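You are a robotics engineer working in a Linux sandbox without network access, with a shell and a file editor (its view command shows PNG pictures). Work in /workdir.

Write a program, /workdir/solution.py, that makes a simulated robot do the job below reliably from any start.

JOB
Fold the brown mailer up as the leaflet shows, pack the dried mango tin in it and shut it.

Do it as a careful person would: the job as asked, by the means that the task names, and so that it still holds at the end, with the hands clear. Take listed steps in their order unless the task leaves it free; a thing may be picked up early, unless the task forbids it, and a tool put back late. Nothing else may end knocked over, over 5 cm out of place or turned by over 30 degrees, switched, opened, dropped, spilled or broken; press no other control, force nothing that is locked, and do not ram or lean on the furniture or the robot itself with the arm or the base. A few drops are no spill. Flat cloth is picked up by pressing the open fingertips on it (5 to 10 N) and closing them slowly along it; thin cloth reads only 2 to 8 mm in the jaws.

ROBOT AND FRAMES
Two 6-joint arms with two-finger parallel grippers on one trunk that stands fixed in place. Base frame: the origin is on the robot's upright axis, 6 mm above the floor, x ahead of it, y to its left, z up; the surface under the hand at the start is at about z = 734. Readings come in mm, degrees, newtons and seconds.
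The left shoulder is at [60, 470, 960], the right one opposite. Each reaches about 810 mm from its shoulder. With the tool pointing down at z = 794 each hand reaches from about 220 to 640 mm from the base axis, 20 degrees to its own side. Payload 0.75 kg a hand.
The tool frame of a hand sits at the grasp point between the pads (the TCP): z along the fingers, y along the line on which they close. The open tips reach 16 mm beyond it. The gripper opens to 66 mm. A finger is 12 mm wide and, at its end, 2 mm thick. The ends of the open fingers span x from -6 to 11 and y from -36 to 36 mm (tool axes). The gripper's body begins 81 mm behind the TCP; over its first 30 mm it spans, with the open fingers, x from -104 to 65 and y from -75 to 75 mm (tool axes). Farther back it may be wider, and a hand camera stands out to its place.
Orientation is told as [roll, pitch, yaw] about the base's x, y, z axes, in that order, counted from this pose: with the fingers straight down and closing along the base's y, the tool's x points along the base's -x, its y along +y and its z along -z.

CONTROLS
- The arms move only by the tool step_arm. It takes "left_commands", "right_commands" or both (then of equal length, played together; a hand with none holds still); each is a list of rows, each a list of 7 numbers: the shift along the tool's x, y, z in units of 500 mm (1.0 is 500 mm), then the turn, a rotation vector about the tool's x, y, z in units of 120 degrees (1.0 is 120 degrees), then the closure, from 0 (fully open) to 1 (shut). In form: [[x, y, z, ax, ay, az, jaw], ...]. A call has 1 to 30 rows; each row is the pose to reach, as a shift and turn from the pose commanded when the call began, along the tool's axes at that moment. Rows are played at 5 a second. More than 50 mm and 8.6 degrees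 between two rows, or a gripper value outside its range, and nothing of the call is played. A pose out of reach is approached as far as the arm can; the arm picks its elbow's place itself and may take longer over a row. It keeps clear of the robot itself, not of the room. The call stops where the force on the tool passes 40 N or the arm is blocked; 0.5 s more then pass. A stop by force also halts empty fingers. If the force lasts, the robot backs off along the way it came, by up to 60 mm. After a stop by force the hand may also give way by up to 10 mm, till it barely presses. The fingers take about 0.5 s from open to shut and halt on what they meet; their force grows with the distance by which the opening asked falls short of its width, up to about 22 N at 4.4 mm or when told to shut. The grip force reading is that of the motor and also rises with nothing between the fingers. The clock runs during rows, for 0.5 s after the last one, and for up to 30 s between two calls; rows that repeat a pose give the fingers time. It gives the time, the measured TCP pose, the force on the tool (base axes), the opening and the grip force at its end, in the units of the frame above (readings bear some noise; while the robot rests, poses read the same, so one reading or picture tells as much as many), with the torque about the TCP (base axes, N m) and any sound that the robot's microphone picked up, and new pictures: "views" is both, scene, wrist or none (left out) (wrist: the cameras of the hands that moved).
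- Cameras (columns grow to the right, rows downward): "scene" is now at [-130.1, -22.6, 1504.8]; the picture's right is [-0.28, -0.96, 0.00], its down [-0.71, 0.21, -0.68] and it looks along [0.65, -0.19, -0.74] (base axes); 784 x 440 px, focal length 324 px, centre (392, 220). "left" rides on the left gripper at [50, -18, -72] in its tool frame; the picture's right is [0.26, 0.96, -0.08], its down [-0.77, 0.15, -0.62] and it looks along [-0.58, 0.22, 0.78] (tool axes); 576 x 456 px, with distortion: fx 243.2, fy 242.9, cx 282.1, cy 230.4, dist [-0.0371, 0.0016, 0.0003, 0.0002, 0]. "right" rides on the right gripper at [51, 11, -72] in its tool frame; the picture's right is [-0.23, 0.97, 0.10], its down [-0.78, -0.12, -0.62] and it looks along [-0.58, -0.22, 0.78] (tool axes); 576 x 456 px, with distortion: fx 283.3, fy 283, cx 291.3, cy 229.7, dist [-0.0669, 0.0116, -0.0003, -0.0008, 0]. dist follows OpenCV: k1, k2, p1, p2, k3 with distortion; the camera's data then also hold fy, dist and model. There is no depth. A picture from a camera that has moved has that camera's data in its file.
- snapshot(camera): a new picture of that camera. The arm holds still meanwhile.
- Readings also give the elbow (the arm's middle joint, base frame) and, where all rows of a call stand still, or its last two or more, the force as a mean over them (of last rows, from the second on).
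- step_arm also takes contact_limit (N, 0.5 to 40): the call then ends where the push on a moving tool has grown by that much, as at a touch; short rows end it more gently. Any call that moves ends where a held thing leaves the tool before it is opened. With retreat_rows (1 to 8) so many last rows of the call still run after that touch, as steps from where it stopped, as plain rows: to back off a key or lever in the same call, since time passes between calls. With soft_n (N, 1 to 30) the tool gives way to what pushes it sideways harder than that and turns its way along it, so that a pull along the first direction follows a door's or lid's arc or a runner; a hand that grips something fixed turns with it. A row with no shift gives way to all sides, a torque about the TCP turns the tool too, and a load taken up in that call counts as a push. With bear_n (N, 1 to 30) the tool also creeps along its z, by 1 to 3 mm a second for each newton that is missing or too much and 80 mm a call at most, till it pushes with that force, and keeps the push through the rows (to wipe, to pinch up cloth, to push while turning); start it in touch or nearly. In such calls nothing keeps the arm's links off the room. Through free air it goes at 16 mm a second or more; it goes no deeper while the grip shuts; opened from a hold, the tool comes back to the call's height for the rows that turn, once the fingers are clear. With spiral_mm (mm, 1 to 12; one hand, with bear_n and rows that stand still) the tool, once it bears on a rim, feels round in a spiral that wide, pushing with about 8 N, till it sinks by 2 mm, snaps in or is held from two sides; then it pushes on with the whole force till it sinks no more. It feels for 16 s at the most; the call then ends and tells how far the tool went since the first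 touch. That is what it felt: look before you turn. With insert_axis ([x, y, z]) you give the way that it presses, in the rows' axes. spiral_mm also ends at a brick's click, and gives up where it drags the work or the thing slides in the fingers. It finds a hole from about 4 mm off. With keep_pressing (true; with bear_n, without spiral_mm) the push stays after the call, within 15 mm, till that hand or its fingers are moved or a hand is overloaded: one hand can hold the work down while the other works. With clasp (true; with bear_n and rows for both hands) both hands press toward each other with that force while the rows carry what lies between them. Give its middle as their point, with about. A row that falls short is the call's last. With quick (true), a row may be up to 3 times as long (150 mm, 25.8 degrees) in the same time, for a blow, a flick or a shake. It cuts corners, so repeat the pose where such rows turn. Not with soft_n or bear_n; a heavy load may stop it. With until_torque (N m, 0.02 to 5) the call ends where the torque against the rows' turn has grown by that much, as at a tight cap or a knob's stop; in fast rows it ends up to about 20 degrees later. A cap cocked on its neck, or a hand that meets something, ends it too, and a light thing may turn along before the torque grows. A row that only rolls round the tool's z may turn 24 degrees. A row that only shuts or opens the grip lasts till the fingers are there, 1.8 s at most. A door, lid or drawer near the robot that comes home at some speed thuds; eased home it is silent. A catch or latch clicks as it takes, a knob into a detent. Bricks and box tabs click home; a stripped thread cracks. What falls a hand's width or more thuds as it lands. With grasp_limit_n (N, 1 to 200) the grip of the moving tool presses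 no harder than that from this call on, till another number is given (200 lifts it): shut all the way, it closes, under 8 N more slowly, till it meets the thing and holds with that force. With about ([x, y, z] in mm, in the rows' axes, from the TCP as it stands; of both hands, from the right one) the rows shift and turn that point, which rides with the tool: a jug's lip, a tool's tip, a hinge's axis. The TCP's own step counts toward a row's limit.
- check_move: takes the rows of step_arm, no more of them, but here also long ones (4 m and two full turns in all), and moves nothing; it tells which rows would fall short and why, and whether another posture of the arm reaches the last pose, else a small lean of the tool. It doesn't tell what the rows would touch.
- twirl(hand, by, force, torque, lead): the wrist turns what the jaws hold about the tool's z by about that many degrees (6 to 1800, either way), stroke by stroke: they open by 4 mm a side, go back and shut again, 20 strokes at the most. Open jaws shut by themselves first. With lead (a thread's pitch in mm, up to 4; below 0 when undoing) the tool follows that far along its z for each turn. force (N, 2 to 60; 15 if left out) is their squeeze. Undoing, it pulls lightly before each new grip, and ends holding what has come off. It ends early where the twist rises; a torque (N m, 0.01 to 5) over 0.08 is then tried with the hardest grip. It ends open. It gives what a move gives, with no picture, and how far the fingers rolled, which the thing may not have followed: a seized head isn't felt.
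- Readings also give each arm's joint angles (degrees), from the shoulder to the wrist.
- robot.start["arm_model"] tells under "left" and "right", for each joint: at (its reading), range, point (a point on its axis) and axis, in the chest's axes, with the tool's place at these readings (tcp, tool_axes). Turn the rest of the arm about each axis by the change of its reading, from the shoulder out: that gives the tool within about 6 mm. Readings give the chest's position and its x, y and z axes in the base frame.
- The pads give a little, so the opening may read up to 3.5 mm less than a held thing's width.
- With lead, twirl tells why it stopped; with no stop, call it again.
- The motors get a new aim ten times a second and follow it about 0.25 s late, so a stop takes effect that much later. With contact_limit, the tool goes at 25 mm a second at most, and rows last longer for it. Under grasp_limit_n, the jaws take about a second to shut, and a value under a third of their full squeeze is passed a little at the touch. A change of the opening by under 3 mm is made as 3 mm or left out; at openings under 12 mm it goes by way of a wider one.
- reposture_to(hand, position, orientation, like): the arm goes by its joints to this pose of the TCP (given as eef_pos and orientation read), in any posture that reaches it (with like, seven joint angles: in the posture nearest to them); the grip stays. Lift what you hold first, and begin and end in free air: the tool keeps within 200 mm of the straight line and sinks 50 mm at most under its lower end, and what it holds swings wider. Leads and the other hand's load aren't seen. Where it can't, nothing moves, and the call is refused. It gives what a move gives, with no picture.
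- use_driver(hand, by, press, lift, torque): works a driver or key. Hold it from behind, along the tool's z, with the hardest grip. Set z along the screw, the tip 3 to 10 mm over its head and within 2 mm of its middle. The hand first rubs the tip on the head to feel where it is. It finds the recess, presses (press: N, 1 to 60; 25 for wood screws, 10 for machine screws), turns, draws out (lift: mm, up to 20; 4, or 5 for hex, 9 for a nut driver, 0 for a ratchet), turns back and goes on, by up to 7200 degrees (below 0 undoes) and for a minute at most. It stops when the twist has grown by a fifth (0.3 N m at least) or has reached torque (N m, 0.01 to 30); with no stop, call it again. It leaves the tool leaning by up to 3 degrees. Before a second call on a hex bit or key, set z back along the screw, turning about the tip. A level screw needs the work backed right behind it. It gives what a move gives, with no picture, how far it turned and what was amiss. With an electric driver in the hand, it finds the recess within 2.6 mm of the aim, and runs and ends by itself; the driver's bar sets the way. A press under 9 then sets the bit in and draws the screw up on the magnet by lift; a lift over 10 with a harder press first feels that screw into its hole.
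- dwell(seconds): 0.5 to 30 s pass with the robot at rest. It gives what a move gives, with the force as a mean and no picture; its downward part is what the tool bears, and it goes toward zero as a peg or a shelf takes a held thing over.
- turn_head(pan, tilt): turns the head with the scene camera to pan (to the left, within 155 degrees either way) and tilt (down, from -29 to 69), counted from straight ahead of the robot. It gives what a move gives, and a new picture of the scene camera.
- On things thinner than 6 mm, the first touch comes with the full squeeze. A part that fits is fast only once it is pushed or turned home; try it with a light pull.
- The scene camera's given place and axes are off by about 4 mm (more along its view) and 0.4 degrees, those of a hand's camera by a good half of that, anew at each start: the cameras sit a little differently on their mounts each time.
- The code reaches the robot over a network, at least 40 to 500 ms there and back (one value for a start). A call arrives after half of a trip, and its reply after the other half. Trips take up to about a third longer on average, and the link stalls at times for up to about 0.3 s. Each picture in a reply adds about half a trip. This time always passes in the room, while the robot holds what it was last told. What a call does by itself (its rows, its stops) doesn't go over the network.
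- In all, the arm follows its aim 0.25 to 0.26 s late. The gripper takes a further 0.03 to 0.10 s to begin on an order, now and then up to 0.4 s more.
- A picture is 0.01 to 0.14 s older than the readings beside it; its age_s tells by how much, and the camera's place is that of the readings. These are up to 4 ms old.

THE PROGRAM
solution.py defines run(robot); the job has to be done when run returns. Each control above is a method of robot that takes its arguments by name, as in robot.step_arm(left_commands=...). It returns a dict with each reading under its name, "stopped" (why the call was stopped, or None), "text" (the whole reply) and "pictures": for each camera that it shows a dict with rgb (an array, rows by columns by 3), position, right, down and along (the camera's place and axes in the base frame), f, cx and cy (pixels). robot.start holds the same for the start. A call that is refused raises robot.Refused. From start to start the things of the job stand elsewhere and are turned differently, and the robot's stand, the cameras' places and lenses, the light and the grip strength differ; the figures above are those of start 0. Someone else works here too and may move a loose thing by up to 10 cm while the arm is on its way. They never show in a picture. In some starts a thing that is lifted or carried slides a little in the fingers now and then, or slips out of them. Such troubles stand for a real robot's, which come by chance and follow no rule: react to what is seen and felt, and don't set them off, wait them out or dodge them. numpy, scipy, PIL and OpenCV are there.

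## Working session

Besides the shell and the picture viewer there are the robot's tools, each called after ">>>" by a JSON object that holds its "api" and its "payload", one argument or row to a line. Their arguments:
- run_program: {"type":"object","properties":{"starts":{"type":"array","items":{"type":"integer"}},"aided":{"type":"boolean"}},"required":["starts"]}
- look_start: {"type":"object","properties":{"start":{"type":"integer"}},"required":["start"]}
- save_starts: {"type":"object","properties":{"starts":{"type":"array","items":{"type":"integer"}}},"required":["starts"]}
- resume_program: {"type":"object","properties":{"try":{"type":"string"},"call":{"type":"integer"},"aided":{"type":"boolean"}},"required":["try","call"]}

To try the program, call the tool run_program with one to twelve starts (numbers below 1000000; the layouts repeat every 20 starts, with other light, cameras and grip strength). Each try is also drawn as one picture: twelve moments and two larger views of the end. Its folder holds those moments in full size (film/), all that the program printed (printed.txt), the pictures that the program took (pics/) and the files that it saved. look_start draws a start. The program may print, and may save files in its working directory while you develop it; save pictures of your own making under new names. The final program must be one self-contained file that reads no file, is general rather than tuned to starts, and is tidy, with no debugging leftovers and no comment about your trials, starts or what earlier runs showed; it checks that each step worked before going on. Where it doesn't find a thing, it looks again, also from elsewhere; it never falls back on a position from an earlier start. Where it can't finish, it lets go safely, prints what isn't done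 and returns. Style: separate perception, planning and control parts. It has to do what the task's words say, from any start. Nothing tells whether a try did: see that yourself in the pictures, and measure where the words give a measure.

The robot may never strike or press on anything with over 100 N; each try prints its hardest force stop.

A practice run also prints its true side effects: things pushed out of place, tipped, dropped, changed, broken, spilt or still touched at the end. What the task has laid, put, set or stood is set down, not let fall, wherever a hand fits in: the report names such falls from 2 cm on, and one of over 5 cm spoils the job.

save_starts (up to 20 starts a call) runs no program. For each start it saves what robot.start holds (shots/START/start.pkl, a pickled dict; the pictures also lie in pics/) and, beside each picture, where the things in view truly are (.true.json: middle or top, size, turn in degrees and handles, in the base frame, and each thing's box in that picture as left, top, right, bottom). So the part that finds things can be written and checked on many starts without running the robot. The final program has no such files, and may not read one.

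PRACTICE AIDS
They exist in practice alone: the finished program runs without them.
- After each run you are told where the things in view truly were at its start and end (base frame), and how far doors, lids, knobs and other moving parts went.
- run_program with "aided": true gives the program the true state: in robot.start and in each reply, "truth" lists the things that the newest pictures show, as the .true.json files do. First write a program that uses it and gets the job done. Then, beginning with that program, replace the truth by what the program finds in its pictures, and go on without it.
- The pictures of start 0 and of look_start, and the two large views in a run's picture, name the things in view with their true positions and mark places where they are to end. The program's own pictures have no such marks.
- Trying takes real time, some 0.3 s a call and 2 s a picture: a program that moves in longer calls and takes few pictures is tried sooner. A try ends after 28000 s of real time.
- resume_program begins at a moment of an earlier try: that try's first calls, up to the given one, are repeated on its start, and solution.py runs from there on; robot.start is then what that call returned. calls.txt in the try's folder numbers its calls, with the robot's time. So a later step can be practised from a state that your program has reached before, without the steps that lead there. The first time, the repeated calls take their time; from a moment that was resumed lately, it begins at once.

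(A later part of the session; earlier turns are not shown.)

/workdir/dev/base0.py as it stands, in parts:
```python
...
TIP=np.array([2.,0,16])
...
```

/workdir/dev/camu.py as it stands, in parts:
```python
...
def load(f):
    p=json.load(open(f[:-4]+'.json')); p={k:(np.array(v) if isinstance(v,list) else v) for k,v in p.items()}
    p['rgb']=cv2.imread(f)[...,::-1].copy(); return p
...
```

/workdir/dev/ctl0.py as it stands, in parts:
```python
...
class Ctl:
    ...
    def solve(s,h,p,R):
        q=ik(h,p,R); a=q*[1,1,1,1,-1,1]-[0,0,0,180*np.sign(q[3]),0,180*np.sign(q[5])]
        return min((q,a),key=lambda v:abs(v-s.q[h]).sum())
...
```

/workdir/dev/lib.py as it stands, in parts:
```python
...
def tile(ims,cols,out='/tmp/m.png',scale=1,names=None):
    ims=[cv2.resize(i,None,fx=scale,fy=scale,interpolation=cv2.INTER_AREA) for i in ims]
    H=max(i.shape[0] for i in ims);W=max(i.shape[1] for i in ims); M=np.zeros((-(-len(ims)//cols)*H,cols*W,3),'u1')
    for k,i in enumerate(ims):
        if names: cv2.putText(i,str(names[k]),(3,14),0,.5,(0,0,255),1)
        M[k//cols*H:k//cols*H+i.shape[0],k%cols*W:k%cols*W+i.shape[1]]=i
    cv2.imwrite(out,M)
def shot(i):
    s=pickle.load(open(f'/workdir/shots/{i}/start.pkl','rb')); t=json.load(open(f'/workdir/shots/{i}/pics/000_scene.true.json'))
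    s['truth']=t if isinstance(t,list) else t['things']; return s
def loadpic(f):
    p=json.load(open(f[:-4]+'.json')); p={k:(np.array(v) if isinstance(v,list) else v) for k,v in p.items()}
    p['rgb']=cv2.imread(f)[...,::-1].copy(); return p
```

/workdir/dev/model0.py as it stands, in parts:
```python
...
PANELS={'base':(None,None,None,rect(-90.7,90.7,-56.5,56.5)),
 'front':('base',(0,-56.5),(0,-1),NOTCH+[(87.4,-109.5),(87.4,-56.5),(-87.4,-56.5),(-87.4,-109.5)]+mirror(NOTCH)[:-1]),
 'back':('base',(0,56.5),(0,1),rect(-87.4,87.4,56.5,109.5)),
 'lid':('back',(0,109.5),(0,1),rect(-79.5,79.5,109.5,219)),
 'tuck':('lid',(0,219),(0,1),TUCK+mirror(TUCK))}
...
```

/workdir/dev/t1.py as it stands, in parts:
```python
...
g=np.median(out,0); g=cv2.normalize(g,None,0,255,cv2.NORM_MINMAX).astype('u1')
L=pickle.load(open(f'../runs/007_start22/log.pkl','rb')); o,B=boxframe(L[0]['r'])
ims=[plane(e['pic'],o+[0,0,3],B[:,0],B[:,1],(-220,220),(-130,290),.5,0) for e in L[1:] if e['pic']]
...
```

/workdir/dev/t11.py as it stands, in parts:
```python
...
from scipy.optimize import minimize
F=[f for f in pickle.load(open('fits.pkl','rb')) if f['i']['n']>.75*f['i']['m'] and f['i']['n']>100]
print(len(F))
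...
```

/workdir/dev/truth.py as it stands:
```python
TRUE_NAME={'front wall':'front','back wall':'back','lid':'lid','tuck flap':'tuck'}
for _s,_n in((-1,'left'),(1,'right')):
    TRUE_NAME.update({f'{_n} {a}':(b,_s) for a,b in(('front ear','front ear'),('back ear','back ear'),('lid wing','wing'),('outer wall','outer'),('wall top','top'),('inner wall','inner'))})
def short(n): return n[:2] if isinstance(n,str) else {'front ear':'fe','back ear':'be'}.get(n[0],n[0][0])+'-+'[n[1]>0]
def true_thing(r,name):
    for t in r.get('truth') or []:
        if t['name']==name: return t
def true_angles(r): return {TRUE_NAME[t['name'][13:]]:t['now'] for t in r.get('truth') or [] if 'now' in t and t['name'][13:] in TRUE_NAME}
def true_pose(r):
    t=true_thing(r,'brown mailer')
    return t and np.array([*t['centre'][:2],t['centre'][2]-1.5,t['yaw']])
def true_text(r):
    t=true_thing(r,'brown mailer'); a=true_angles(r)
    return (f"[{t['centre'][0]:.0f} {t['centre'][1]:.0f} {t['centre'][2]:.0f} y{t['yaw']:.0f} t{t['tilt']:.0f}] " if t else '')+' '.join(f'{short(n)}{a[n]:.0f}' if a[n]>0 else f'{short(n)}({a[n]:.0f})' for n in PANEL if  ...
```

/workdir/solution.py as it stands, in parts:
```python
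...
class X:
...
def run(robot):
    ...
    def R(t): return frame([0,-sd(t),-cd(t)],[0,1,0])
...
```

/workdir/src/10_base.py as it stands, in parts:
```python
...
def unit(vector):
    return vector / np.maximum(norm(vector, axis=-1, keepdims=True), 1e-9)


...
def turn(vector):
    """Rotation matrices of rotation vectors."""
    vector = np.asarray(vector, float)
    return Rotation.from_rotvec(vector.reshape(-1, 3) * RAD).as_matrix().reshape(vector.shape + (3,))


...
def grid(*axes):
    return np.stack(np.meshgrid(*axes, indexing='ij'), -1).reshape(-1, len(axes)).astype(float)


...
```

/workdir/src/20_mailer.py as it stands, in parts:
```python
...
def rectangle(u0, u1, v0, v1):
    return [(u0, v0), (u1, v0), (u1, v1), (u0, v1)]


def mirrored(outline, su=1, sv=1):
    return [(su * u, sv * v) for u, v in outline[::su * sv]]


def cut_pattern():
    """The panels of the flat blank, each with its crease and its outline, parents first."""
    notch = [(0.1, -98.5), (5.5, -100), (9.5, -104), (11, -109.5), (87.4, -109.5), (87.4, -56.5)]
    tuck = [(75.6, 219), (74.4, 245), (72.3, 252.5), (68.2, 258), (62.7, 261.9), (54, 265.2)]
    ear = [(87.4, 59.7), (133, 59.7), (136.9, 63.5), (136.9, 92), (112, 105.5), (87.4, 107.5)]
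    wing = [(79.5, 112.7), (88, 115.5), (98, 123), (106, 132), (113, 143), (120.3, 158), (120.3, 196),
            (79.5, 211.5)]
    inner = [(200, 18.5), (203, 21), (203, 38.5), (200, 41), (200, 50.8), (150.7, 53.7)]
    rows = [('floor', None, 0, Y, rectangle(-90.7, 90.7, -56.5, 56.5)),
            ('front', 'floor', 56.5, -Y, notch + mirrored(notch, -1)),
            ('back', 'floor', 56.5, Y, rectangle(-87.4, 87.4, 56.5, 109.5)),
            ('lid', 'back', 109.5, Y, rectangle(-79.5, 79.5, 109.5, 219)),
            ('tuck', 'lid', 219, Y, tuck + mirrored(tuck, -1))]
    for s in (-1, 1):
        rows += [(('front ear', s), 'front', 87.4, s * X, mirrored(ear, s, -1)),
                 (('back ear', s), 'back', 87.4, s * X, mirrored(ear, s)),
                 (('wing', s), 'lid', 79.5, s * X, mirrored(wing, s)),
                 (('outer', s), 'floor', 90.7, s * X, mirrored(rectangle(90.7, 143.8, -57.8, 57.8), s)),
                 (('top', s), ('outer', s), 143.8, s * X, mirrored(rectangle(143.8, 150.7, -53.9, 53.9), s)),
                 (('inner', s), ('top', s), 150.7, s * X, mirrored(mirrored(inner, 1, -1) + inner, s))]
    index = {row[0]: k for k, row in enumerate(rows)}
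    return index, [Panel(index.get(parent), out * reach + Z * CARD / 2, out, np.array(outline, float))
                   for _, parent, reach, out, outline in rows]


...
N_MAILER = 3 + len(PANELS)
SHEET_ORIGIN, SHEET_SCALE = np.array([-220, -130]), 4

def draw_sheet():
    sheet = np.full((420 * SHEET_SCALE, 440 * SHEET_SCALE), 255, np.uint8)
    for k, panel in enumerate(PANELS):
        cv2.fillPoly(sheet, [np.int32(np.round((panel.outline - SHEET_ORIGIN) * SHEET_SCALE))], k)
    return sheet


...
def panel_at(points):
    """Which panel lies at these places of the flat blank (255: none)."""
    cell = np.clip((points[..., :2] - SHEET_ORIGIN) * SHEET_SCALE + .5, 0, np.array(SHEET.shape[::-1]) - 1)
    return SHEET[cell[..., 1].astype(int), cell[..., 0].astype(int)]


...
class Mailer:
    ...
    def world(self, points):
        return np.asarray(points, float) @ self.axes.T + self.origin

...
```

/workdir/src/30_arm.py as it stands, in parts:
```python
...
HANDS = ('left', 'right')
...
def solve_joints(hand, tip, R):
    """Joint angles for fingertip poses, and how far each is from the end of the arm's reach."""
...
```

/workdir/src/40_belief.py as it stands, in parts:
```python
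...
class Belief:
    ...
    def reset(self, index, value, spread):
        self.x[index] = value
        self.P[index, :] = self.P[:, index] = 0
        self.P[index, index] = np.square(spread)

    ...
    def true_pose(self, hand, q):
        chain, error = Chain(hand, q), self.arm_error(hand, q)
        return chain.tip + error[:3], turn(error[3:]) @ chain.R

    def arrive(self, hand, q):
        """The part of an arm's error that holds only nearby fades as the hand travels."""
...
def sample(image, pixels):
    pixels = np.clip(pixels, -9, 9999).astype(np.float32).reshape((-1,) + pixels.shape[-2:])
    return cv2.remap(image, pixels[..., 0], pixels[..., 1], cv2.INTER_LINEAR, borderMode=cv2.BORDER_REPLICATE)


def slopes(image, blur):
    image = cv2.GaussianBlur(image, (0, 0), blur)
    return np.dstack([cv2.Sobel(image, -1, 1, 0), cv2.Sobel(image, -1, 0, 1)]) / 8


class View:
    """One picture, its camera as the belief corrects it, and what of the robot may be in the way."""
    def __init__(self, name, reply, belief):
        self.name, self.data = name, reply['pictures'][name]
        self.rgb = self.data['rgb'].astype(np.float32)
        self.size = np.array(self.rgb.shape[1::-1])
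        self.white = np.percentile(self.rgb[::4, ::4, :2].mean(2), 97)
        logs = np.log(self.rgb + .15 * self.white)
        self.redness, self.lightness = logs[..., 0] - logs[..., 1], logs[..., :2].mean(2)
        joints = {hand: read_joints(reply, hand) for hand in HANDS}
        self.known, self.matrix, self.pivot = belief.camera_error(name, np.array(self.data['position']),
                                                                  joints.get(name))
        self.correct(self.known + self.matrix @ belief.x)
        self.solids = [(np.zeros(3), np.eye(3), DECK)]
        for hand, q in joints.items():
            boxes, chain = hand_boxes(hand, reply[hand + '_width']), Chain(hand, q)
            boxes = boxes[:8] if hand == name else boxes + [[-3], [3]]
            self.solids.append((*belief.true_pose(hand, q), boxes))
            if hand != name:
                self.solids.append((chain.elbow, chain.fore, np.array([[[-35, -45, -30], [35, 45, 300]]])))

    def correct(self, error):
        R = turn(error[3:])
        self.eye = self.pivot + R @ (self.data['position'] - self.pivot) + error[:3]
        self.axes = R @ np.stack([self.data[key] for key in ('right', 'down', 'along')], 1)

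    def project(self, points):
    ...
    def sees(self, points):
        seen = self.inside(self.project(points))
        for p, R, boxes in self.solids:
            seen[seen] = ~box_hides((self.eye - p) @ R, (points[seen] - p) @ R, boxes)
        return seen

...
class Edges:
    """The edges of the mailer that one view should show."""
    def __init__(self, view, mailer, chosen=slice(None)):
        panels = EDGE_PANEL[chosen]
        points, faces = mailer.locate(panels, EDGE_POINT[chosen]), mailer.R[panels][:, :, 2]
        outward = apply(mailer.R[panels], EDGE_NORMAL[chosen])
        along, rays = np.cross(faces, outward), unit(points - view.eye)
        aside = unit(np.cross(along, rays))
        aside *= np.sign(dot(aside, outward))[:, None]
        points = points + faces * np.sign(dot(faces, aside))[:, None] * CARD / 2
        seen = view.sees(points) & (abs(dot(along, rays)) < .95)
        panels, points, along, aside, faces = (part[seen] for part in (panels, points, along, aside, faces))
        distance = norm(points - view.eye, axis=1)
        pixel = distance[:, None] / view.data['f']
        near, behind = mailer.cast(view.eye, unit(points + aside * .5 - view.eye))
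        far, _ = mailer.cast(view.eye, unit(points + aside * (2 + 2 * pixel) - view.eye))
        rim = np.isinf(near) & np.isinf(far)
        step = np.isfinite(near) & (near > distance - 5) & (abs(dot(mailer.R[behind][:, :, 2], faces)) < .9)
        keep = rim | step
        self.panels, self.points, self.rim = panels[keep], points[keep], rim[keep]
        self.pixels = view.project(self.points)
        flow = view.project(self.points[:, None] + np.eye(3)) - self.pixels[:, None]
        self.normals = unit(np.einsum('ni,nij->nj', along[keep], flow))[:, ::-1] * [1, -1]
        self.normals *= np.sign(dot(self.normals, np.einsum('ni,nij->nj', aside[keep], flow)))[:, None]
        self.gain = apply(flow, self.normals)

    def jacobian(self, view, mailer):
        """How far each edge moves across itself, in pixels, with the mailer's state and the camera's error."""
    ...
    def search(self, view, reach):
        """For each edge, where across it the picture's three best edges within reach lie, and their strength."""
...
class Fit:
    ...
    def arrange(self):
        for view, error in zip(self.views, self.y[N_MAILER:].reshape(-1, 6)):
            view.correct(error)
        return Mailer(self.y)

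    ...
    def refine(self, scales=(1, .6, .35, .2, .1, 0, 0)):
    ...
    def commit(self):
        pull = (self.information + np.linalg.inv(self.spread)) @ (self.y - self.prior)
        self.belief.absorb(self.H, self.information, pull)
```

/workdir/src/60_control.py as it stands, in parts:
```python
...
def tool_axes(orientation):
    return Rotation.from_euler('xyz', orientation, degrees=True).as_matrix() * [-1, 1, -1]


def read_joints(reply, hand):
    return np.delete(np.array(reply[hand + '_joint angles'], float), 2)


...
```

View /tmp/m.png

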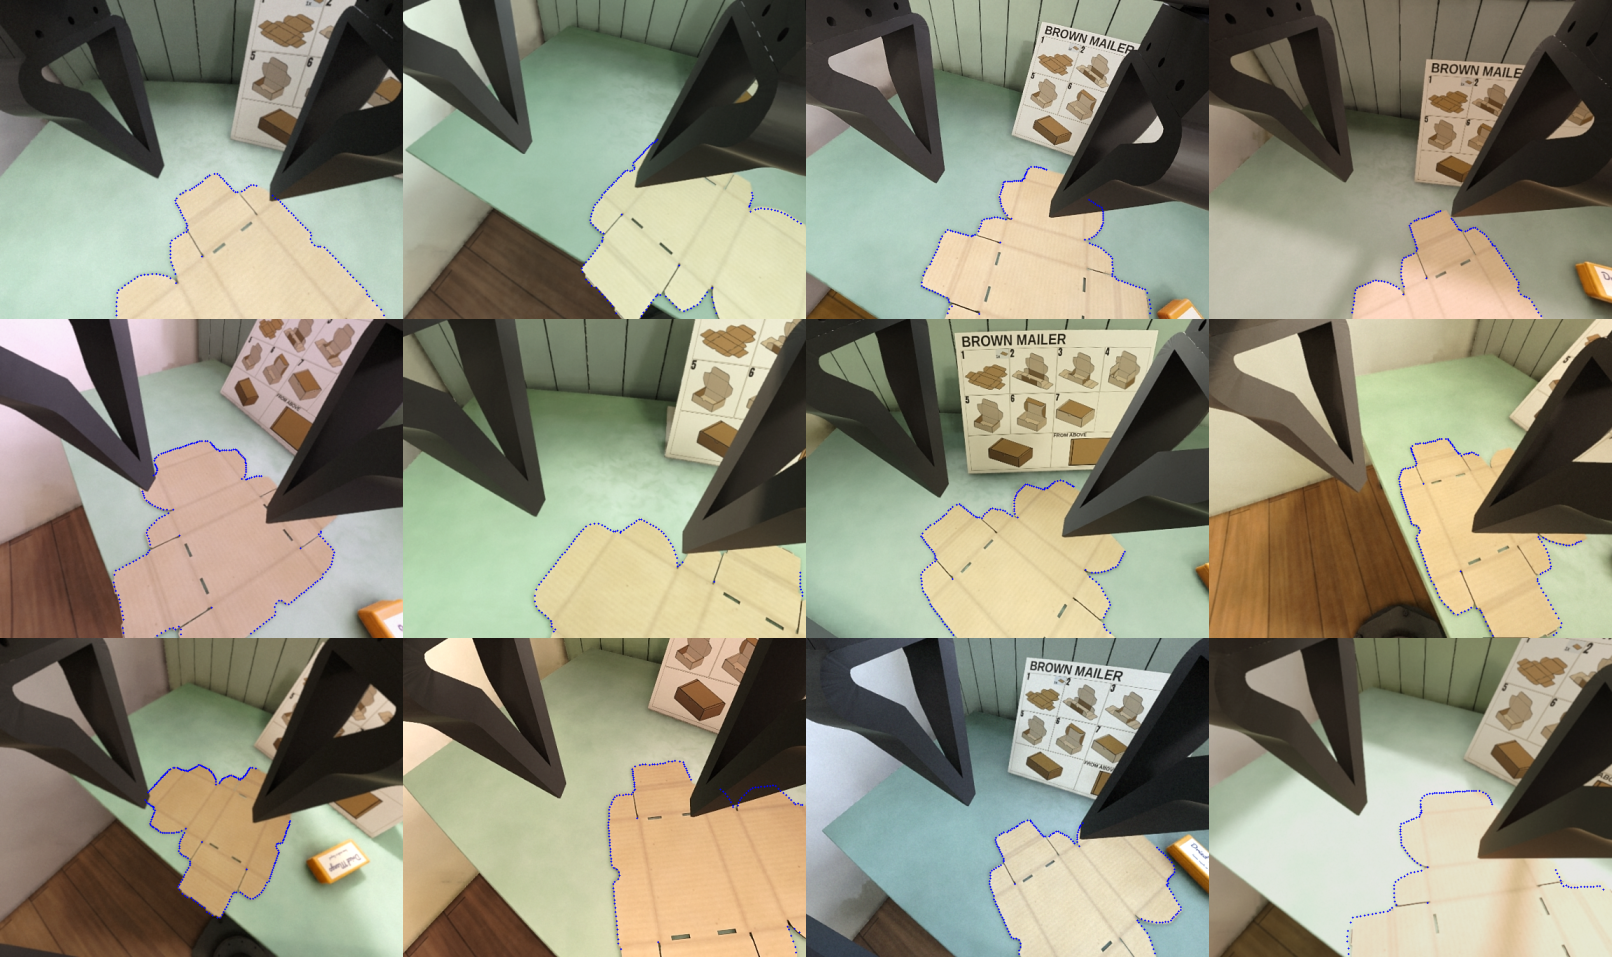

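```bash
cd /workdir/dev; cat > /tmp/a.py <<'E'
exec(open('/workdir/dev/lib.py').read())
ims=[]
for i in range(10):
    s=shot(i); b=Belief()
    for h in HANDS:
        v=View(h,s,b); v.correct(np.zeros(6)); R=tool_axes(s[h+'_orientation']); p=s[h+'_eef_pos']+R@TIP
        for sg in(-1,1):
            P=p+np.array([[x,sg*(33+y),0] for x,y in((-5,0),(5,0),(5,2),(-5,2))])@R.T; uv=v.project(P); c=np.round(uv.mean(0)).astype(int)
            im=cv2.resize((255*(v.rgb[c[1]-32:c[1]+32,c[0]-32:c[0]+32,::-1]/255)**.6).astype('u1'),None,fx=3,fy=3,interpolation=cv2.INTER_CUBIC)
            cv2.polylines(im,[np.int32((uv-c+32.5)*3)],True,(0,0,255)); ims.append(im[::-1,::-1].copy())
tile(ims,8)
# rim bias
out={n:[] for n in('scene','left','right')}
for i in range(20):
    s=shot(i); b=Belief(); T=true_pose(s)
    b.reset(np.arange(N_MAILER),np.r_[T,np.zeros(16)],[1,1,1,.5]+[.05]*16)
    for n in out:
        v=View(n,s,b); f=Fit(b,[v]); f.refine(); m=f.arrange(); e=Edges(v,m)
        if len(e.points)<80: continue
        pl,st=e.search(v,np.full(len(e.points),3.)); ok=(st[:,0]>.4)&(abs(pl[:,0])<1.5)
        J=np.c_[e.jacobian(v,m)[1],np.ones(len(ok))][ok]; x=np.linalg.lstsq(J,pl[ok,0],rcond=None)[0]
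        out[n].append((x[-1],np.median(norm(e.gain,axis=1)),*(f.y[N_MAILER:]+x[:6]),np.std(pl[ok,0]-J@x)))
for n in out: a=np.array(out[n]); print(n,len(a),a.mean(0),a.std(0))
E
python3 /tmp/a.py
```

```text
scene 20 [ 0.    0.33  5.36  1.51 -8.5  -0.13  0.12 -0.14  0.37] [ 0.14  0.03  6.24 12.22  7.94  0.8   0.62  0.21  0.03]
left 19 [ 0.27  0.79 -1.18 -1.41 -1.2   0.07  0.06 -1.08  0.43] [0.28 0.1  3.98 4.82 3.14 1.81 1.43 2.58 0.06]
right 8 [ 0.21  0.76  0.02 -1.03 -2.97  0.11 -0.4   0.66  0.39] [0.12 0.07 3.81 4.46 4.27 0.81 1.99 1.2  0.07]
```

View /tmp/m.png

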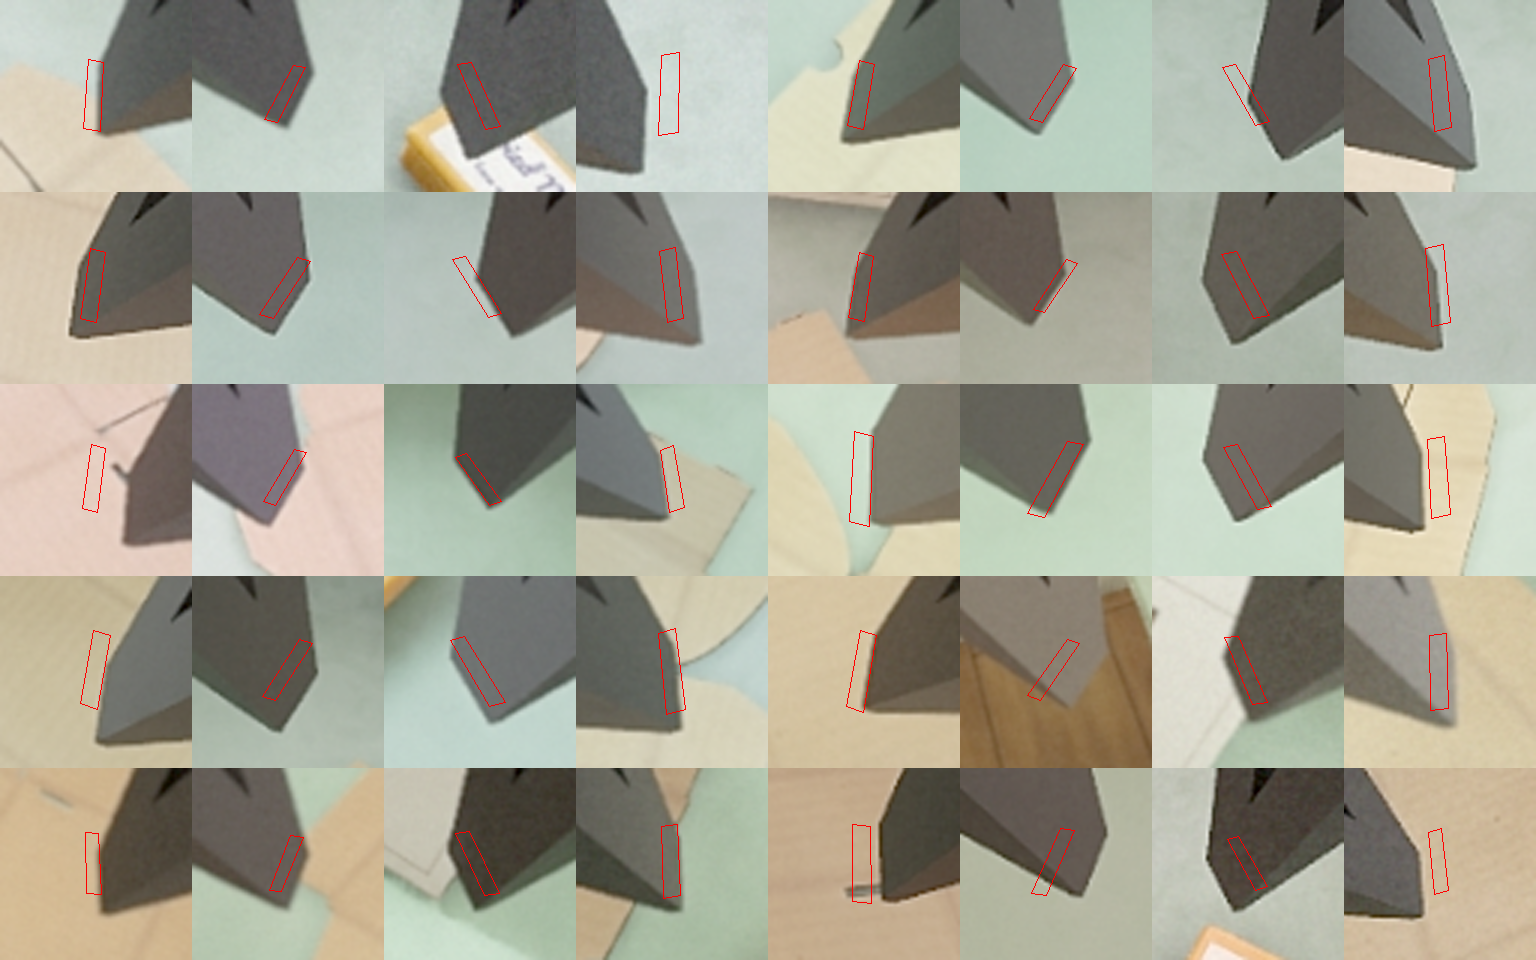

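```bash
cd /workdir/dev; cat > /tmp/a.py <<'E'
exec(open('/workdir/dev/lib.py').read())
from scipy.optimize import least_squares
# g: xA, xB, z, y0, thick, dxA/dz, dxC/dz, dyC/dz, dyA/dz
g0=np.array([-5,5.5,1,0,1.5,-.36,.24,.42,0])
def segs(g):
    xA,xB,z,y0,t,a,c,d,e=g; out=[]
    for s in(-1,1):
        A=np.array([xA,33+y0,z]);B=np.array([xB,33+y0,z]);C=B+[0,t,0]
        out+=[(A+np.array([a,e,-1])*25)*[1,s,1],A*[1,s,1]],[A*[1,s,1],B*[1,s,1]],[C*[1,s,1],(C+np.array([c,d,-1])*25)*[1,s,1]]
    return np.array(out)
F=np.linspace(.15,.85,8)
def geo(v,p,R,g,e):
    S=segs(g); P=(S[:,:1]+(S[:,1:]-S[:,:1])*F[:,None]).reshape(-1,3); T=np.repeat(S[:,1]-S[:,0],8,0)
    w=lambda P:v.eye+(p+(P-e[:3])@R.T-v.eye)@turn(e[3:])
    uv=v.project(w(P)); n=unit(v.project(w(P+.01*T))-uv)[:,::-1]*[1,-1]*np.sign(P[:,1:2]); return uv,n
D=[]
for i in range(20):
    s=shot(i); b=Belief()
    for h in HANDS:
        v=View(h,s,b); v.correct(np.zeros(6)); R=tool_axes(s[h+'_orientation']); p=s[h+'_eef_pos']+R@TIP
        G=slopes(v.lightness,2); best=(-9,)
        for e in grid(*[np.arange(-8,8.1,2)]*3,[0],[0],[0]):
            uv,n=geo(v,p,R,g0,e); sc=np.tanh(-dot(sample(G,uv)[0],n)*20).mean(); best=max(best,(abs(sc),sc,tuple(e)))
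        D.append([v,p,R,np.array(best[2]),np.sign(best[1])])
print([d[4] for d in D][:8]); g=g0
for it in range(3):
    M=[]
    for v,p,R,e,sg in D:
        uv,n=geo(v,p,R,g,e); st=np.arange(-5,5.01,.1); Q=uv[:,None]+st[:,None]*n[:,None]
        a=-sg*dot(sample(slopes(v.rgb[...,:2].mean(2),1),Q),n[:,None]); M.append(uv+st[a.argmax(1)][:,None]*n)
    def res1(d,m,g,e): uv,n=geo(*d[:3],g,e); r=dot(m-uv,n); return np.r_[np.tanh(r)/.6,e/[2.5,2.5,2.5,.25,.25,.25]]
    for _ in range(4):
        N=9+6*len(D); A=np.zeros((N,N)); bb=np.zeros(N); tot=[]
        for k,(d,m) in enumerate(zip(D,M)):
            x=np.r_[g,d[3]]
            def raw(x): uv,n=geo(*d[:3],x[:9],x[9:]); return np.r_[dot(m-uv,n)/.6,x[9:]/[2.5,2.5,2.5,.25,.25,.25]]
            r=raw(x); J=np.stack([(raw(x+1e-4*u)-r)/1e-4 for u in np.eye(15)],1); w=1/(1+(r/3)**2); w[-6:]=1
            ix=np.r_[:9,9+6*k:15+6*k]; A[np.ix_(ix,ix)]+=J.T*w@J; bb[ix]-=J.T*w@r; tot.append(np.median(abs(r[:-6]))*.6)
        dx=np.linalg.solve(A+np.eye(N)*1e-2,bb); g=g+dx[:9]
        for k,d in enumerate(D): d[3]=d[3]+dx[9+6*k:15+6*k]
    print(g.round(3),np.mean(tot),np.max(tot),np.std([d[3] for d in D],0))
print(np.sqrt(np.diag(np.linalg.inv(A)))[:15]); print(segs(g)[3:]-[0,33,0])
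print({tuple(true_thing(shot(i),'brown mailer')['size']) for i in range(20)})
acc=[];acc2=[]
for i in (2,4,6,7,8,9,10,13,15,16):
    s=shot(i); b=Belief(); T=true_pose(s); b.reset(np.arange(N_MAILER),np.r_[T,np.zeros(16)],[1,1,1,.5]+[.05]*16)
    v=View('left',s,b); f=Fit(b,[v]); f.refine(); m=f.arrange(); o=[]
    for ax,c,rng in((0,-147.25,(-40,40)),(0,-90.7,(-14,14)),(0,90.7,(-14,14)),(0,147.25,(-40,40)),(1,-56.5,(-60,60)),(1,56.5,(-60,60)),(1,109.5,(-60,60)),(1,219,(-60,60))):
        d=np.arange(-9,9.1,.25); P=grid(c+d,np.linspace(*rng,20),[3]); P=P if ax==0 else P[:,[1,0,2]]; W=m.world(P)
        if not v.sees(W).all(): o.append(np.nan); continue
        L=sample(v.lightness,v.project(W))[0].reshape(len(d),-1).mean(1); L=np.maximum(np.linspace(L[0],L[-1],len(d))-L,0)**2; o.append((L*d).sum()/L.sum())
    print(i,np.array(o))
E
python3 /tmp/a.py
```

```text
[np.float64(-1.0), np.float64(-1.0), np.float64(-1.0), np.float64(-1.0), np.float64(-1.0), np.float64(-1.0), np.float64(-1.0), np.float64(-1.0)]
[-3.69  6.01  2.5   0.36  2.08 -0.36  0.21  0.42  0.08] 0.2134730075596992 0.4064238820762205 [1.8  1.78 2.32 0.17 0.08 0.17]
[-3.91  5.81  2.52  0.34  2.57 -0.35  0.21  0.42  0.09] 0.18690597407047876 0.36033518740432574 [1.8  1.82 2.35 0.09 0.08 0.16]
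[-3.94  5.84  2.53  0.34  2.51 -0.35  0.2   0.43  0.09] 0.1831957057853356 0.37886976066789135 [1.81 1.8  2.36 0.09 0.08 0.18]
[1.47 1.23 2.42 0.89 0.42 0.01 0.01 0.02 0.   0.5  0.61 0.47 0.2  0.22 0.14]
[[[-12.7    2.68 -22.47]
  [ -3.94   0.34   2.53]]

 [[ -3.94   0.34   2.53]
  [  5.84   0.34   2.53]]

 [[  5.84   2.85   2.53]
  [ 10.91  13.66 -22.47]]]
{(181.0, 113.0, 3.0)}
2 [ 0.31  1.77   nan   nan   nan  0.38 -0.77   nan]
4 [ 0.24  1.25   nan   nan  0.1  -0.89 -1.39 -1.74]
6 [ 0.15  0.     nan   nan   nan  0.5  -0.58   nan]
7 [ 0.08  0.28 -1.85 -0.6   0.81   nan   nan   nan]
8 [ 0.44  3.75   nan   nan   nan -0.53 -1.28 -1.74]
9 [-0.07  1.11  0.1    nan  0.95  0.37 -0.39   nan]
10 [ 0.24  1.44   nan   nan   nan  0.15 -0.59   nan]
13 [ 0.67  1.03 -0.94 -0.69  1.   -0.55 -1.34 -1.98]
15 [  nan   nan -2.25   nan   nan   nan   nan -1.29]
16 [ nan  nan  nan  nan  nan  nan -0.1  nan]
```

```bash
cd /workdir/dev; sed -i 's/^TIP = .*/TIP = np.array([3.4, 0, 16.5])/' ../src/30_arm.py; cat > /tmp/a.py <<'E'
exec(open('/workdir/dev/lib.py').read())
F=pickle.load(open('fits.pkl','rb')); print(F[0].keys())
us=np.arange(-212,212,.25); vs=np.arange(-120,275,.25); G=grid(vs,us,[3])[:,[1,0,2]].astype('f4')
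acc=np.zeros((len(vs),len(us),3),'f4'); W=np.zeros(acc.shape[:2],'f4'); Gc=G.reshape(len(vs),len(us),3)[::8,::8]
for run in('007_start4','007_start19','007_start22'):
    L=pickle.load(open(f'../runs/{run}/log.pkl','rb')); b=Belief(); first=True; res=[]
    pics=sorted(glob.glob(f'../runs/{run}/pics/*_left.png'))[1:]
    FF=[f for f in F if str(f['s']) in run[9:] and f['h']=='left']; 
    for f,pf in zip(FF,pics):
        r=dict(f['r']); r['pictures']={h:loadpic(pf.replace('left',h)) for h in HANDS}
        if first: b.reset(np.arange(N_MAILER),np.r_[true_pose(r),np.zeros(16)],[1,1,1,.5]+[.05]*16); first=False
        for h in HANDS:
            b.arrive(h,read_joints(r,h)); v=View(h,r,b); ft=Fit(b,[v]); ft.refine(); ft.commit(); m=ft.arrange(); res.append(np.r_[(ft.y-ft.prior)[N_MAILER:],ft.quality])
            if ft.quality<.6: continue
            P=m.world(Gc.reshape(-1,3)); uv=v.project(P).reshape(Gc.shape[:2]+(2,)).astype('f4'); d=v.eye-P
            im0=sample(v.rgb,uv); w=(v.sees(P)*(d[:,2]/norm(d,axis=1))**8/norm(d,axis=1)**3).reshape(Gc.shape[:2]).astype('f4')*cv2.erode((im0[...,1]>.35*v.white).astype('u1'),np.ones((7,7)))
            M=np.float32([[8,0,0],[0,8,0]]); up=lambda a:cv2.warpAffine(a,M,acc.shape[1::-1]); w=up(w)
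            c=np.median(im0[(panel_at(Gc)<255)&(w[::8,::8]>0)],0)
            acc+=sample(v.rgb,up(uv))/c*w[...,None]; W+=w
    res=np.array(res); print(run,len(res),'rms first',np.sqrt((res[:6]**2).mean(0)),'later',np.sqrt((res[10:]**2).mean(0)),res[:,-1].min())
im=acc/(W[...,None]+1e-20); np.save('/tmp/mean.npy',im)
im=np.clip(im**1.8*[220,190,150],0,255).astype('u1')[...,::-1].copy()
for p in PANELS: cv2.polylines(im,[np.int32(np.round((p.outline+[212,120])*4))],True,(255,0,0))
cv2.imwrite('/tmp/m.png',im[:,400:])
E
python3 /tmp/a.py
```

```text
dict_keys(['s', 'h', 'x', 'i', 'r', 'cmd', 'o', 'B'])Traceback (most recent call last):
  File "/tmp/a.py", line 10, in <module>
    r=dict(f['r']); r['pictures']={h:loadpic(pf.replace('left',h)) for h in HANDS}
                                     ~~~~~~~^^^^^^^^^^^^^^^^^^^^^^
  File "<string>", line 22, in loadpic
FileNotFoundError: [Errno 2] No such file or directory: '../runs/007_start4/pics/002_right.json'
```

View /tmp/m.png

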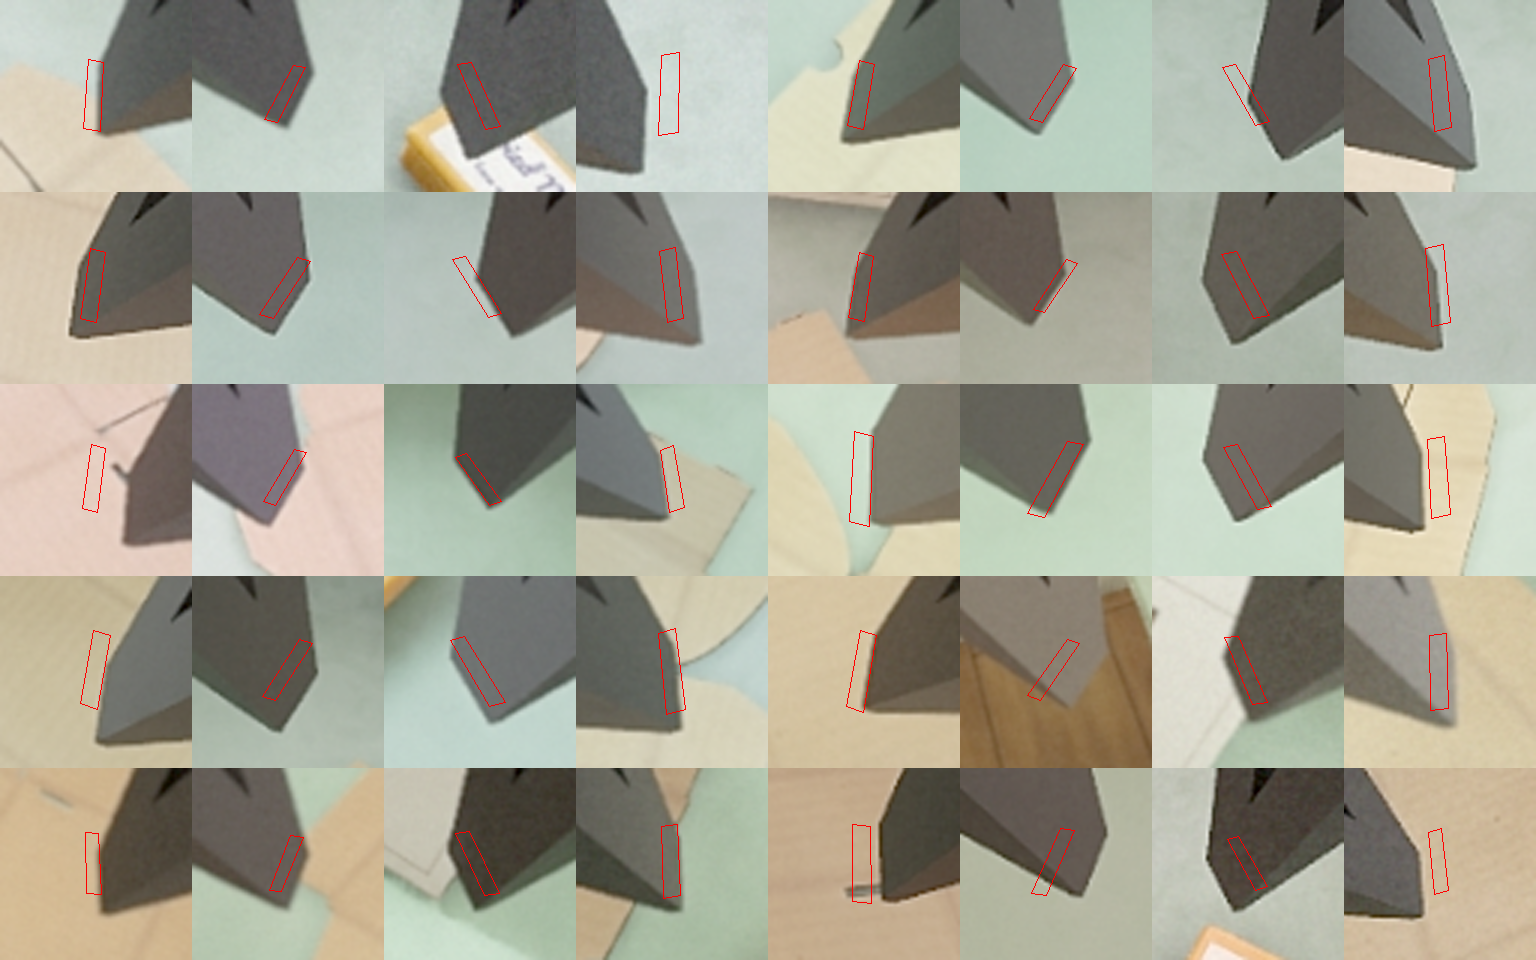

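```bash
cd /workdir/dev; python3 - <<'E'
s=open('/tmp/a.py').read()
s=s.replace("pics=sorted(glob.glob(f'../runs/{run}/pics/*_left.png'))[1:]","pics=sorted(glob.glob(f'../runs/{run}/pics/*.png'))[3:]")
s=s.replace("FF=[f for f in F if str(f['s']) in run[9:] and f['h']=='left']; ","FF=[f for f in F if str(f['s'])==run[9:]]")
s=s.replace("{h:loadpic(pf.replace('left',h)) for h in HANDS}","{f['h']:loadpic(pf)}").replace("        for h in HANDS:\n","        for h in [f['h']]:\n")
s=s.replace("cv2.imwrite('/tmp/m.png',im[:,400:])","cv2.imwrite('/tmp/m.png',cv2.resize(im[:,760:],None,fx=.75,fy=.75,interpolation=cv2.INTER_AREA))")
s+='''
im=np.load('/tmp/mean.npy'); L=im[...,:2].mean(2); Rr=np.log(im[...,0]+.15)-np.log(im[...,1]+.15)
def prof(A,ax,c,rng,w=8):
    if ax==0: return A[int((rng[0]+120)*4):int((rng[1]+120)*4),int((c-w+212)*4):int((c+w+212)*4)+1].mean(0)
    return A[int((c-w+120)*4):int((c+w+120)*4)+1,int((rng[0]+212)*4):int((rng[1]+212)*4)].mean(1)
for ax,c,rng in((0,-147.25,(-40,40)),(0,147.25,(-40,40)),(0,-90.75,(-14,14)),(0,90.75,(-14,14)),(0,-79.5,(130,190)),(0,79.5,(130,190)),(1,-56.5,(-60,60)),(1,56.5,(-60,60)),(1,109.5,(-60,60)),(1,219,(-60,60))):
    p=prof(L,ax,c,rng,12); p=np.maximum(np.linspace(p[0],p[-1],len(p))-p,0)**2; print(ax,c,round((p*np.linspace(-12,12,len(p))).sum()/p.sum(),2),end='; ')
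print()
for ax,c,rng in((0,-200,(-14,14)),(0,200,(-14,14)),(0,137,(66,90)),(0,-137,(66,90)),(0,120.25,(160,190)),(0,-120.25,(160,190)),(1,-109.5,(20,80)),(1,265.25,(-40,40))):
    p=np.diff(prof(Rr,ax,c,rng,4))**2; print(ax,c,round((p*np.linspace(-3.875,3.875,len(p))).sum()/p.sum(),2),end='; ')
'''
open('/tmp/a.py','w').write(s)
E
python3 /tmp/a.py
```

```text
dict_keys(['s', 'h', 'x', 'i', 'r', 'cmd', 'o', 'B'])
007_start4 32 rms first [4.31 2.31 4.07 0.49 0.51 0.48 0.77] later [1.16 1.18 1.24 0.28 0.28 0.19 0.78] 0.6424581005586593
007_start19 32 rms first [2.   1.16 0.73 0.86 0.74 1.25 0.66] later [0.73 1.22 0.7  0.38 0.2  0.32 0.71] 0.5031446540880503
007_start22 32 rms first [1.59 2.57 1.68 0.28 1.06 0.57 0.84] later [0.56 2.44 0.75 0.29 0.35 0.29 0.78] 0.6693548387096774
0 -147.25 2.43; 0 147.25 -2.42; 0 -90.75 1.65; 0 90.75 -1.04; 0 -79.5 1.43; 0 79.5 -2.0; 1 -56.5 1.14; 1 56.5 0.4; 1 109.5 -0.32; 1 219 -1.31; 
0 -200 -0.24; 0 200 -0.04; 0 137 0.52; 0 -137 -0.96; 0 120.25 1.11; 0 -120.25 -1.11; 1 -109.5 0.03; 1 265.25 -0.27; 
```

```bash
cd /workdir/dev; python3 - <<'E'
f='../src/20_mailer.py'; s=open(f).read()
a=s.index("    notch = ["); b=s.index("    rows = [('floor'")
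s=s[:a]+'''    notch = [(0.1, -100), (5.5, -101.5), (9.5, -105.5), (11, -111), (87.4, -111), (87.4, -56.5)]
    tuck = [(76.4, 219), (75.1, 246.7), (73, 254.3), (68.9, 259.9), (63.3, 263.8), (54.5, 267)]
    ear = [(87.4, 60), (135, 60), (139, 64), (139, 93), (113, 106.5), (87.4, 108.5)]
    wing = [(79.5, 113), (89, 116), (99, 123.5), (107, 132.5), (114.5, 143.5), (122.4, 159), (122.4, 197),
            (79.5, 213)]
    inner = [(202, 18.7), (205, 21.2), (205, 39), (202, 41.4), (202, 51.3), (150.7, 54.2)]
'''+s[b:]
open(f,'w').write(s)
s=open('/tmp/a.py').read()
s=s.replace("(0,-200,","(0,-202,").replace("(0,200,","(0,202,").replace("137,","139,").replace("120.25","122.5").replace("(1,-109.5,(20","(1,-111,(20").replace("265.25","267").replace("fx=.75,fy=.75","fx=.9,fy=.9")
open('/tmp/a.py','w').write(s)
E
python3 /tmp/a.py; cp /tmp/a.py meanimg.py
```

```text
dict_keys(['s', 'h', 'x', 'i', 'r', 'cmd', 'o', 'B'])
007_start4 32 rms first [3.97 1.96 3.09 0.5  0.44 0.41 0.82] later [0.94 1.04 1.13 0.27 0.29 0.18 0.83] 0.6844919786096256
007_start19 32 rms first [1.83 1.36 1.37 0.83 0.73 1.21 0.72] later [0.67 0.89 0.75 0.34 0.21 0.32 0.77] 0.5121951219512195
007_start22 32 rms first [1.51 2.05 1.78 0.18 1.   0.62 0.85] later [0.79 2.02 0.63 0.27 0.33 0.29 0.86] 0.73
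0 -147.25 1.02; 0 147.25 -0.83; 0 -90.75 0.99; 0 90.75 -0.29; 0 -79.5 0.86; 0 79.5 -0.66; 1 -56.5 0.68; 1 56.5 0.9; 1 109.5 0.65; 1 219 0.37; 
0 -202 -0.33; 0 202 -0.1; 0 139 0.36; 0 -139 -0.62; 0 122.5 0.69; 0 -122.5 -0.39; 1 -111 0.22; 1 267 -0.17; 
```

View /tmp/m.png

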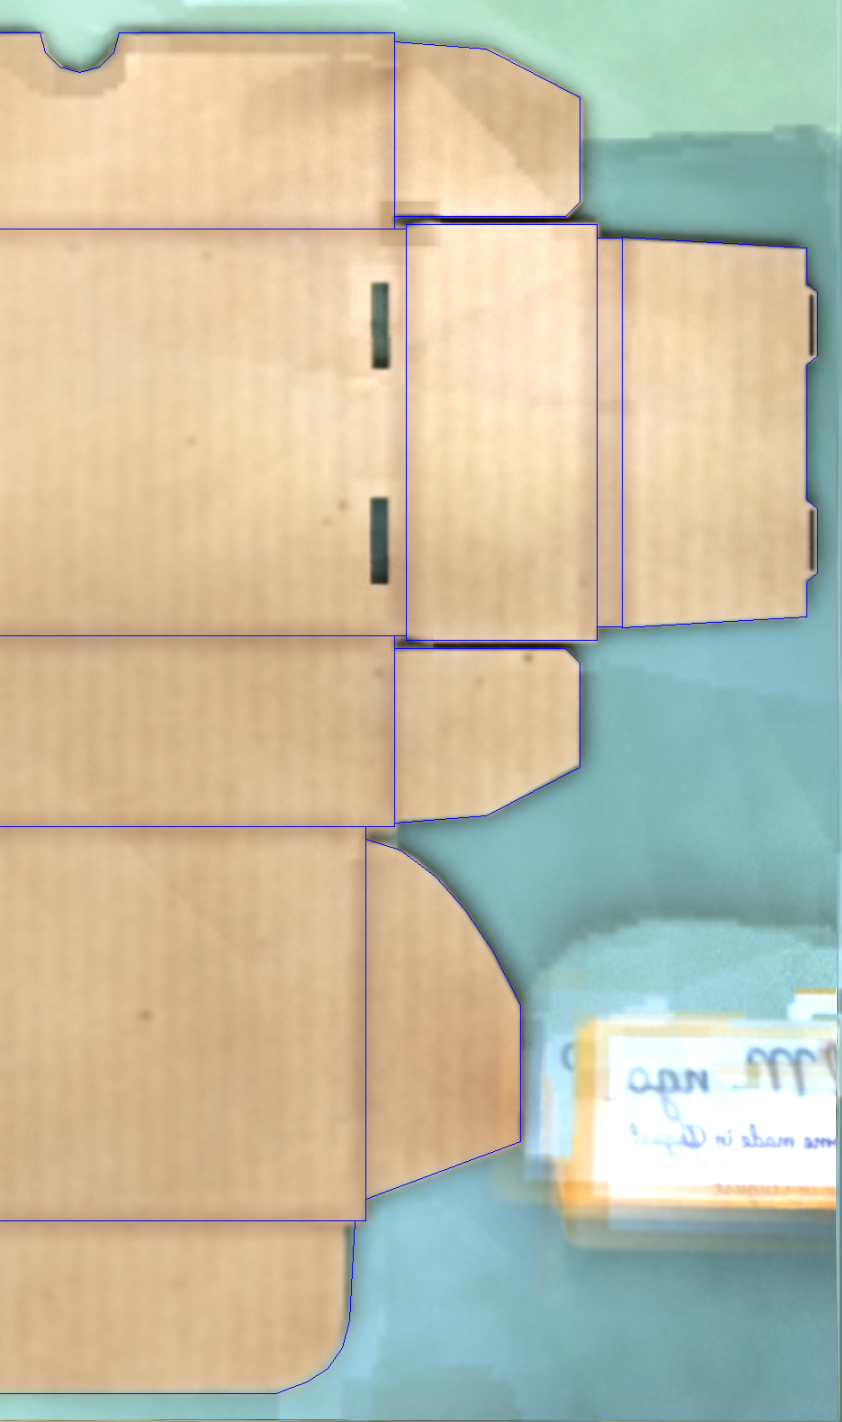

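```bash
cd /workdir/dev; python3 - <<'E'
f='../src/20_mailer.py'; s=open(f).read()
s=s.replace("tuck = [(76.4, 219), (75.1, 246.7), (73, 254.3), (68.9, 259.9), (63.3, 263.8), (54.5, 267)]","tuck = [(75, 219), (74.6, 246), (72.6, 253.7), (68.7, 259.3), (63, 263.2), (54.5, 266.3)]")
s=s.replace("(11, -111), (87.4, -111)","(11, -111.3), (87.4, -111.3)").replace("ear = [(87.4, 60), (135, 60), (139, 64), (139, 93)","ear = [(87.4, 59.6), (135.5, 59.6), (139.5, 64), (139.5, 93)").replace("122.4","123")
s=s.replace("SHEET_ORIGIN, SHEET_SCALE =","SLOTS = [np.array(mirrored(rectangle(81.2, 85.8, 18.2, 42), su, sv)[::-1]) for su in (-1, 1) for sv in (-1, 1)]\nSHEET_ORIGIN, SHEET_SCALE =")
s=s.replace('''    for k, panel in enumerate(PANELS):
        cv2.fillPoly(sheet, [np.int32(np.round((panel.outline - SHEET_ORIGIN) * SHEET_SCALE))], k)''','''    for k, outline in [(k, panel.outline) for k, panel in enumerate(PANELS)] + [(255, slot) for slot in SLOTS]:
        cv2.fillPoly(sheet, [np.int32(np.round((outline - SHEET_ORIGIN) * SHEET_SCALE))], k)''')
s=s.replace('''    for k, panel in enumerate(PANELS):
        for a, b in zip(panel.outline, np.roll(panel.outline, -1, 0)):''','''    for k, outline in [(k, panel.outline) for k, panel in enumerate(PANELS)] + [(0, slot) for slot in SLOTS]:
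        for a, b in zip(outline, np.roll(outline, -1, 0)):''')
open(f,'w').write(s)
f='../src/40_belief.py'; s=open(f).read()
s=s.replace("aside * (2 + 2 * pixel)","aside * (1.5 + 2 * pixel)").replace("boxes = boxes[:8] if hand == name else boxes + [[-3], [3]]","boxes = boxes[:8] + [[-2], [2]] if hand == name else boxes + [[-4], [4]]")
open(f,'w').write(s)
E
cat > /tmp/a.py <<'E'
exec(open('/workdir/dev/lib.py').read())
def attitude(toward,lean,roll=1):
    z=toward*sin(lean)-Z*cos(lean); x=np.cross(Z,toward)*roll; return np.stack([x,np.cross(z,x),z],1)
for roll in(1,-1):
  print('tool x',attitude(-Y,0,roll)[:,0])
  for x,y,z in((400,220,740),(400,90,760),(400,0,740),(300,200,740),(300,50,740),(480,100,850)):
    print((x,y,z),*[f"{l}:{q[1]:.0f}|{q[3]:.0f},{q[4]:.0f},{q[5]:.0f}|{sp:.0f} " for l in(-20,0,25,45,57,85) for q,sp in [solve_joints('left',np.array([x,y,z]),attitude(-Y,l,roll))]])
E
python3 /tmp/a.py
```

```text
tool x [1. 0. 0.]
(400, 220, 740) -20:42|-16,63,-127|139  0:34|-0,43,-143|187  25:31|47,31,165|233  45:36|80,44,125|249  57:42|89,55,113|248  85:61|95,84,99|212 
(400, 90, 760) -20:57|-12,85,-124|41  0:44|-0,58,-132|98  25:37|35,34,-167|163  45:38|82,36,144|197  57:42|99,47,124|207  85:58|114,78,106|190 
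(400, 0, 740) -20:80|-11,105,-123|-34  0:62|-0,72,-126|28  25:49|27,38,-151|99  45:48|78,32,157|139  57:51|102,41,132|151  85:65|123,71,111|139 
(300, 200, 740) -20:35|-13,58,-116|188  0:26|-0,35,-131|247  25:24|69,21,153|309  45:31|105,41,106|334  57:39|108,56,94|333  85:61|104,87,81|291 
(300, 50, 740) -20:55|-9,81,-113|58  0:42|-0,52,-119|124  25:35|41,22,-162|200  45:37|110,30,125|243  57:42|124,46,107|255  85:60|130,82,93|234 
(480, 100, 850) -20:70|-15,113,-137|-10  0:47|-0,80,-138|39  25:36|25,55,-159|98  45:35|57,48,170|134  57:37|76,52,152|149  85:49|104,74,125|152 
tool x [-1. -0. -0.]
(400, 220, 740) -20:42|-16,64,52|134  0:34|-0,43,36|181  25:32|46,32,-15|227  45:37|79,44,-53|243  57:43|88,55,-66|241  85:61|95,84,-80|207 
(400, 90, 760) -20:58|-12,86,55|37  0:45|-0,59,48|94  25:37|34,35,14|157  45:39|80,37,-35|192  57:43|98,47,-54|201  85:59|113,77,-73|184 
(400, 0, 740) -20:80|-11,105,56|-37  0:63|-0,73,54|24  25:49|27,39,29|94  45:48|76,32,-22|134  57:51|100,41,-46|146  85:66|122,70,-68|134 
(300, 200, 740) -20:36|-13,58,63|184  0:27|-0,36,48|242  25:24|67,22,-26|303  45:31|103,41,-73|328  57:39|107,55,-85|328  85:60|103,87,-98|286 
(300, 50, 740) -20:56|-9,82,66|55  0:43|-0,52,60|121  25:35|40,23,18|196  45:37|108,30,-54|238  57:42|123,45,-71|250  85:60|130,82,-86|230 
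(480, 100, 850) -20:70|-15,113,42|-15  0:49|-0,81,41|34  25:37|25,56,21|92  45:36|57,49,-9|128  57:38|75,52,-27|142  85:50|103,74,-54|146 
```

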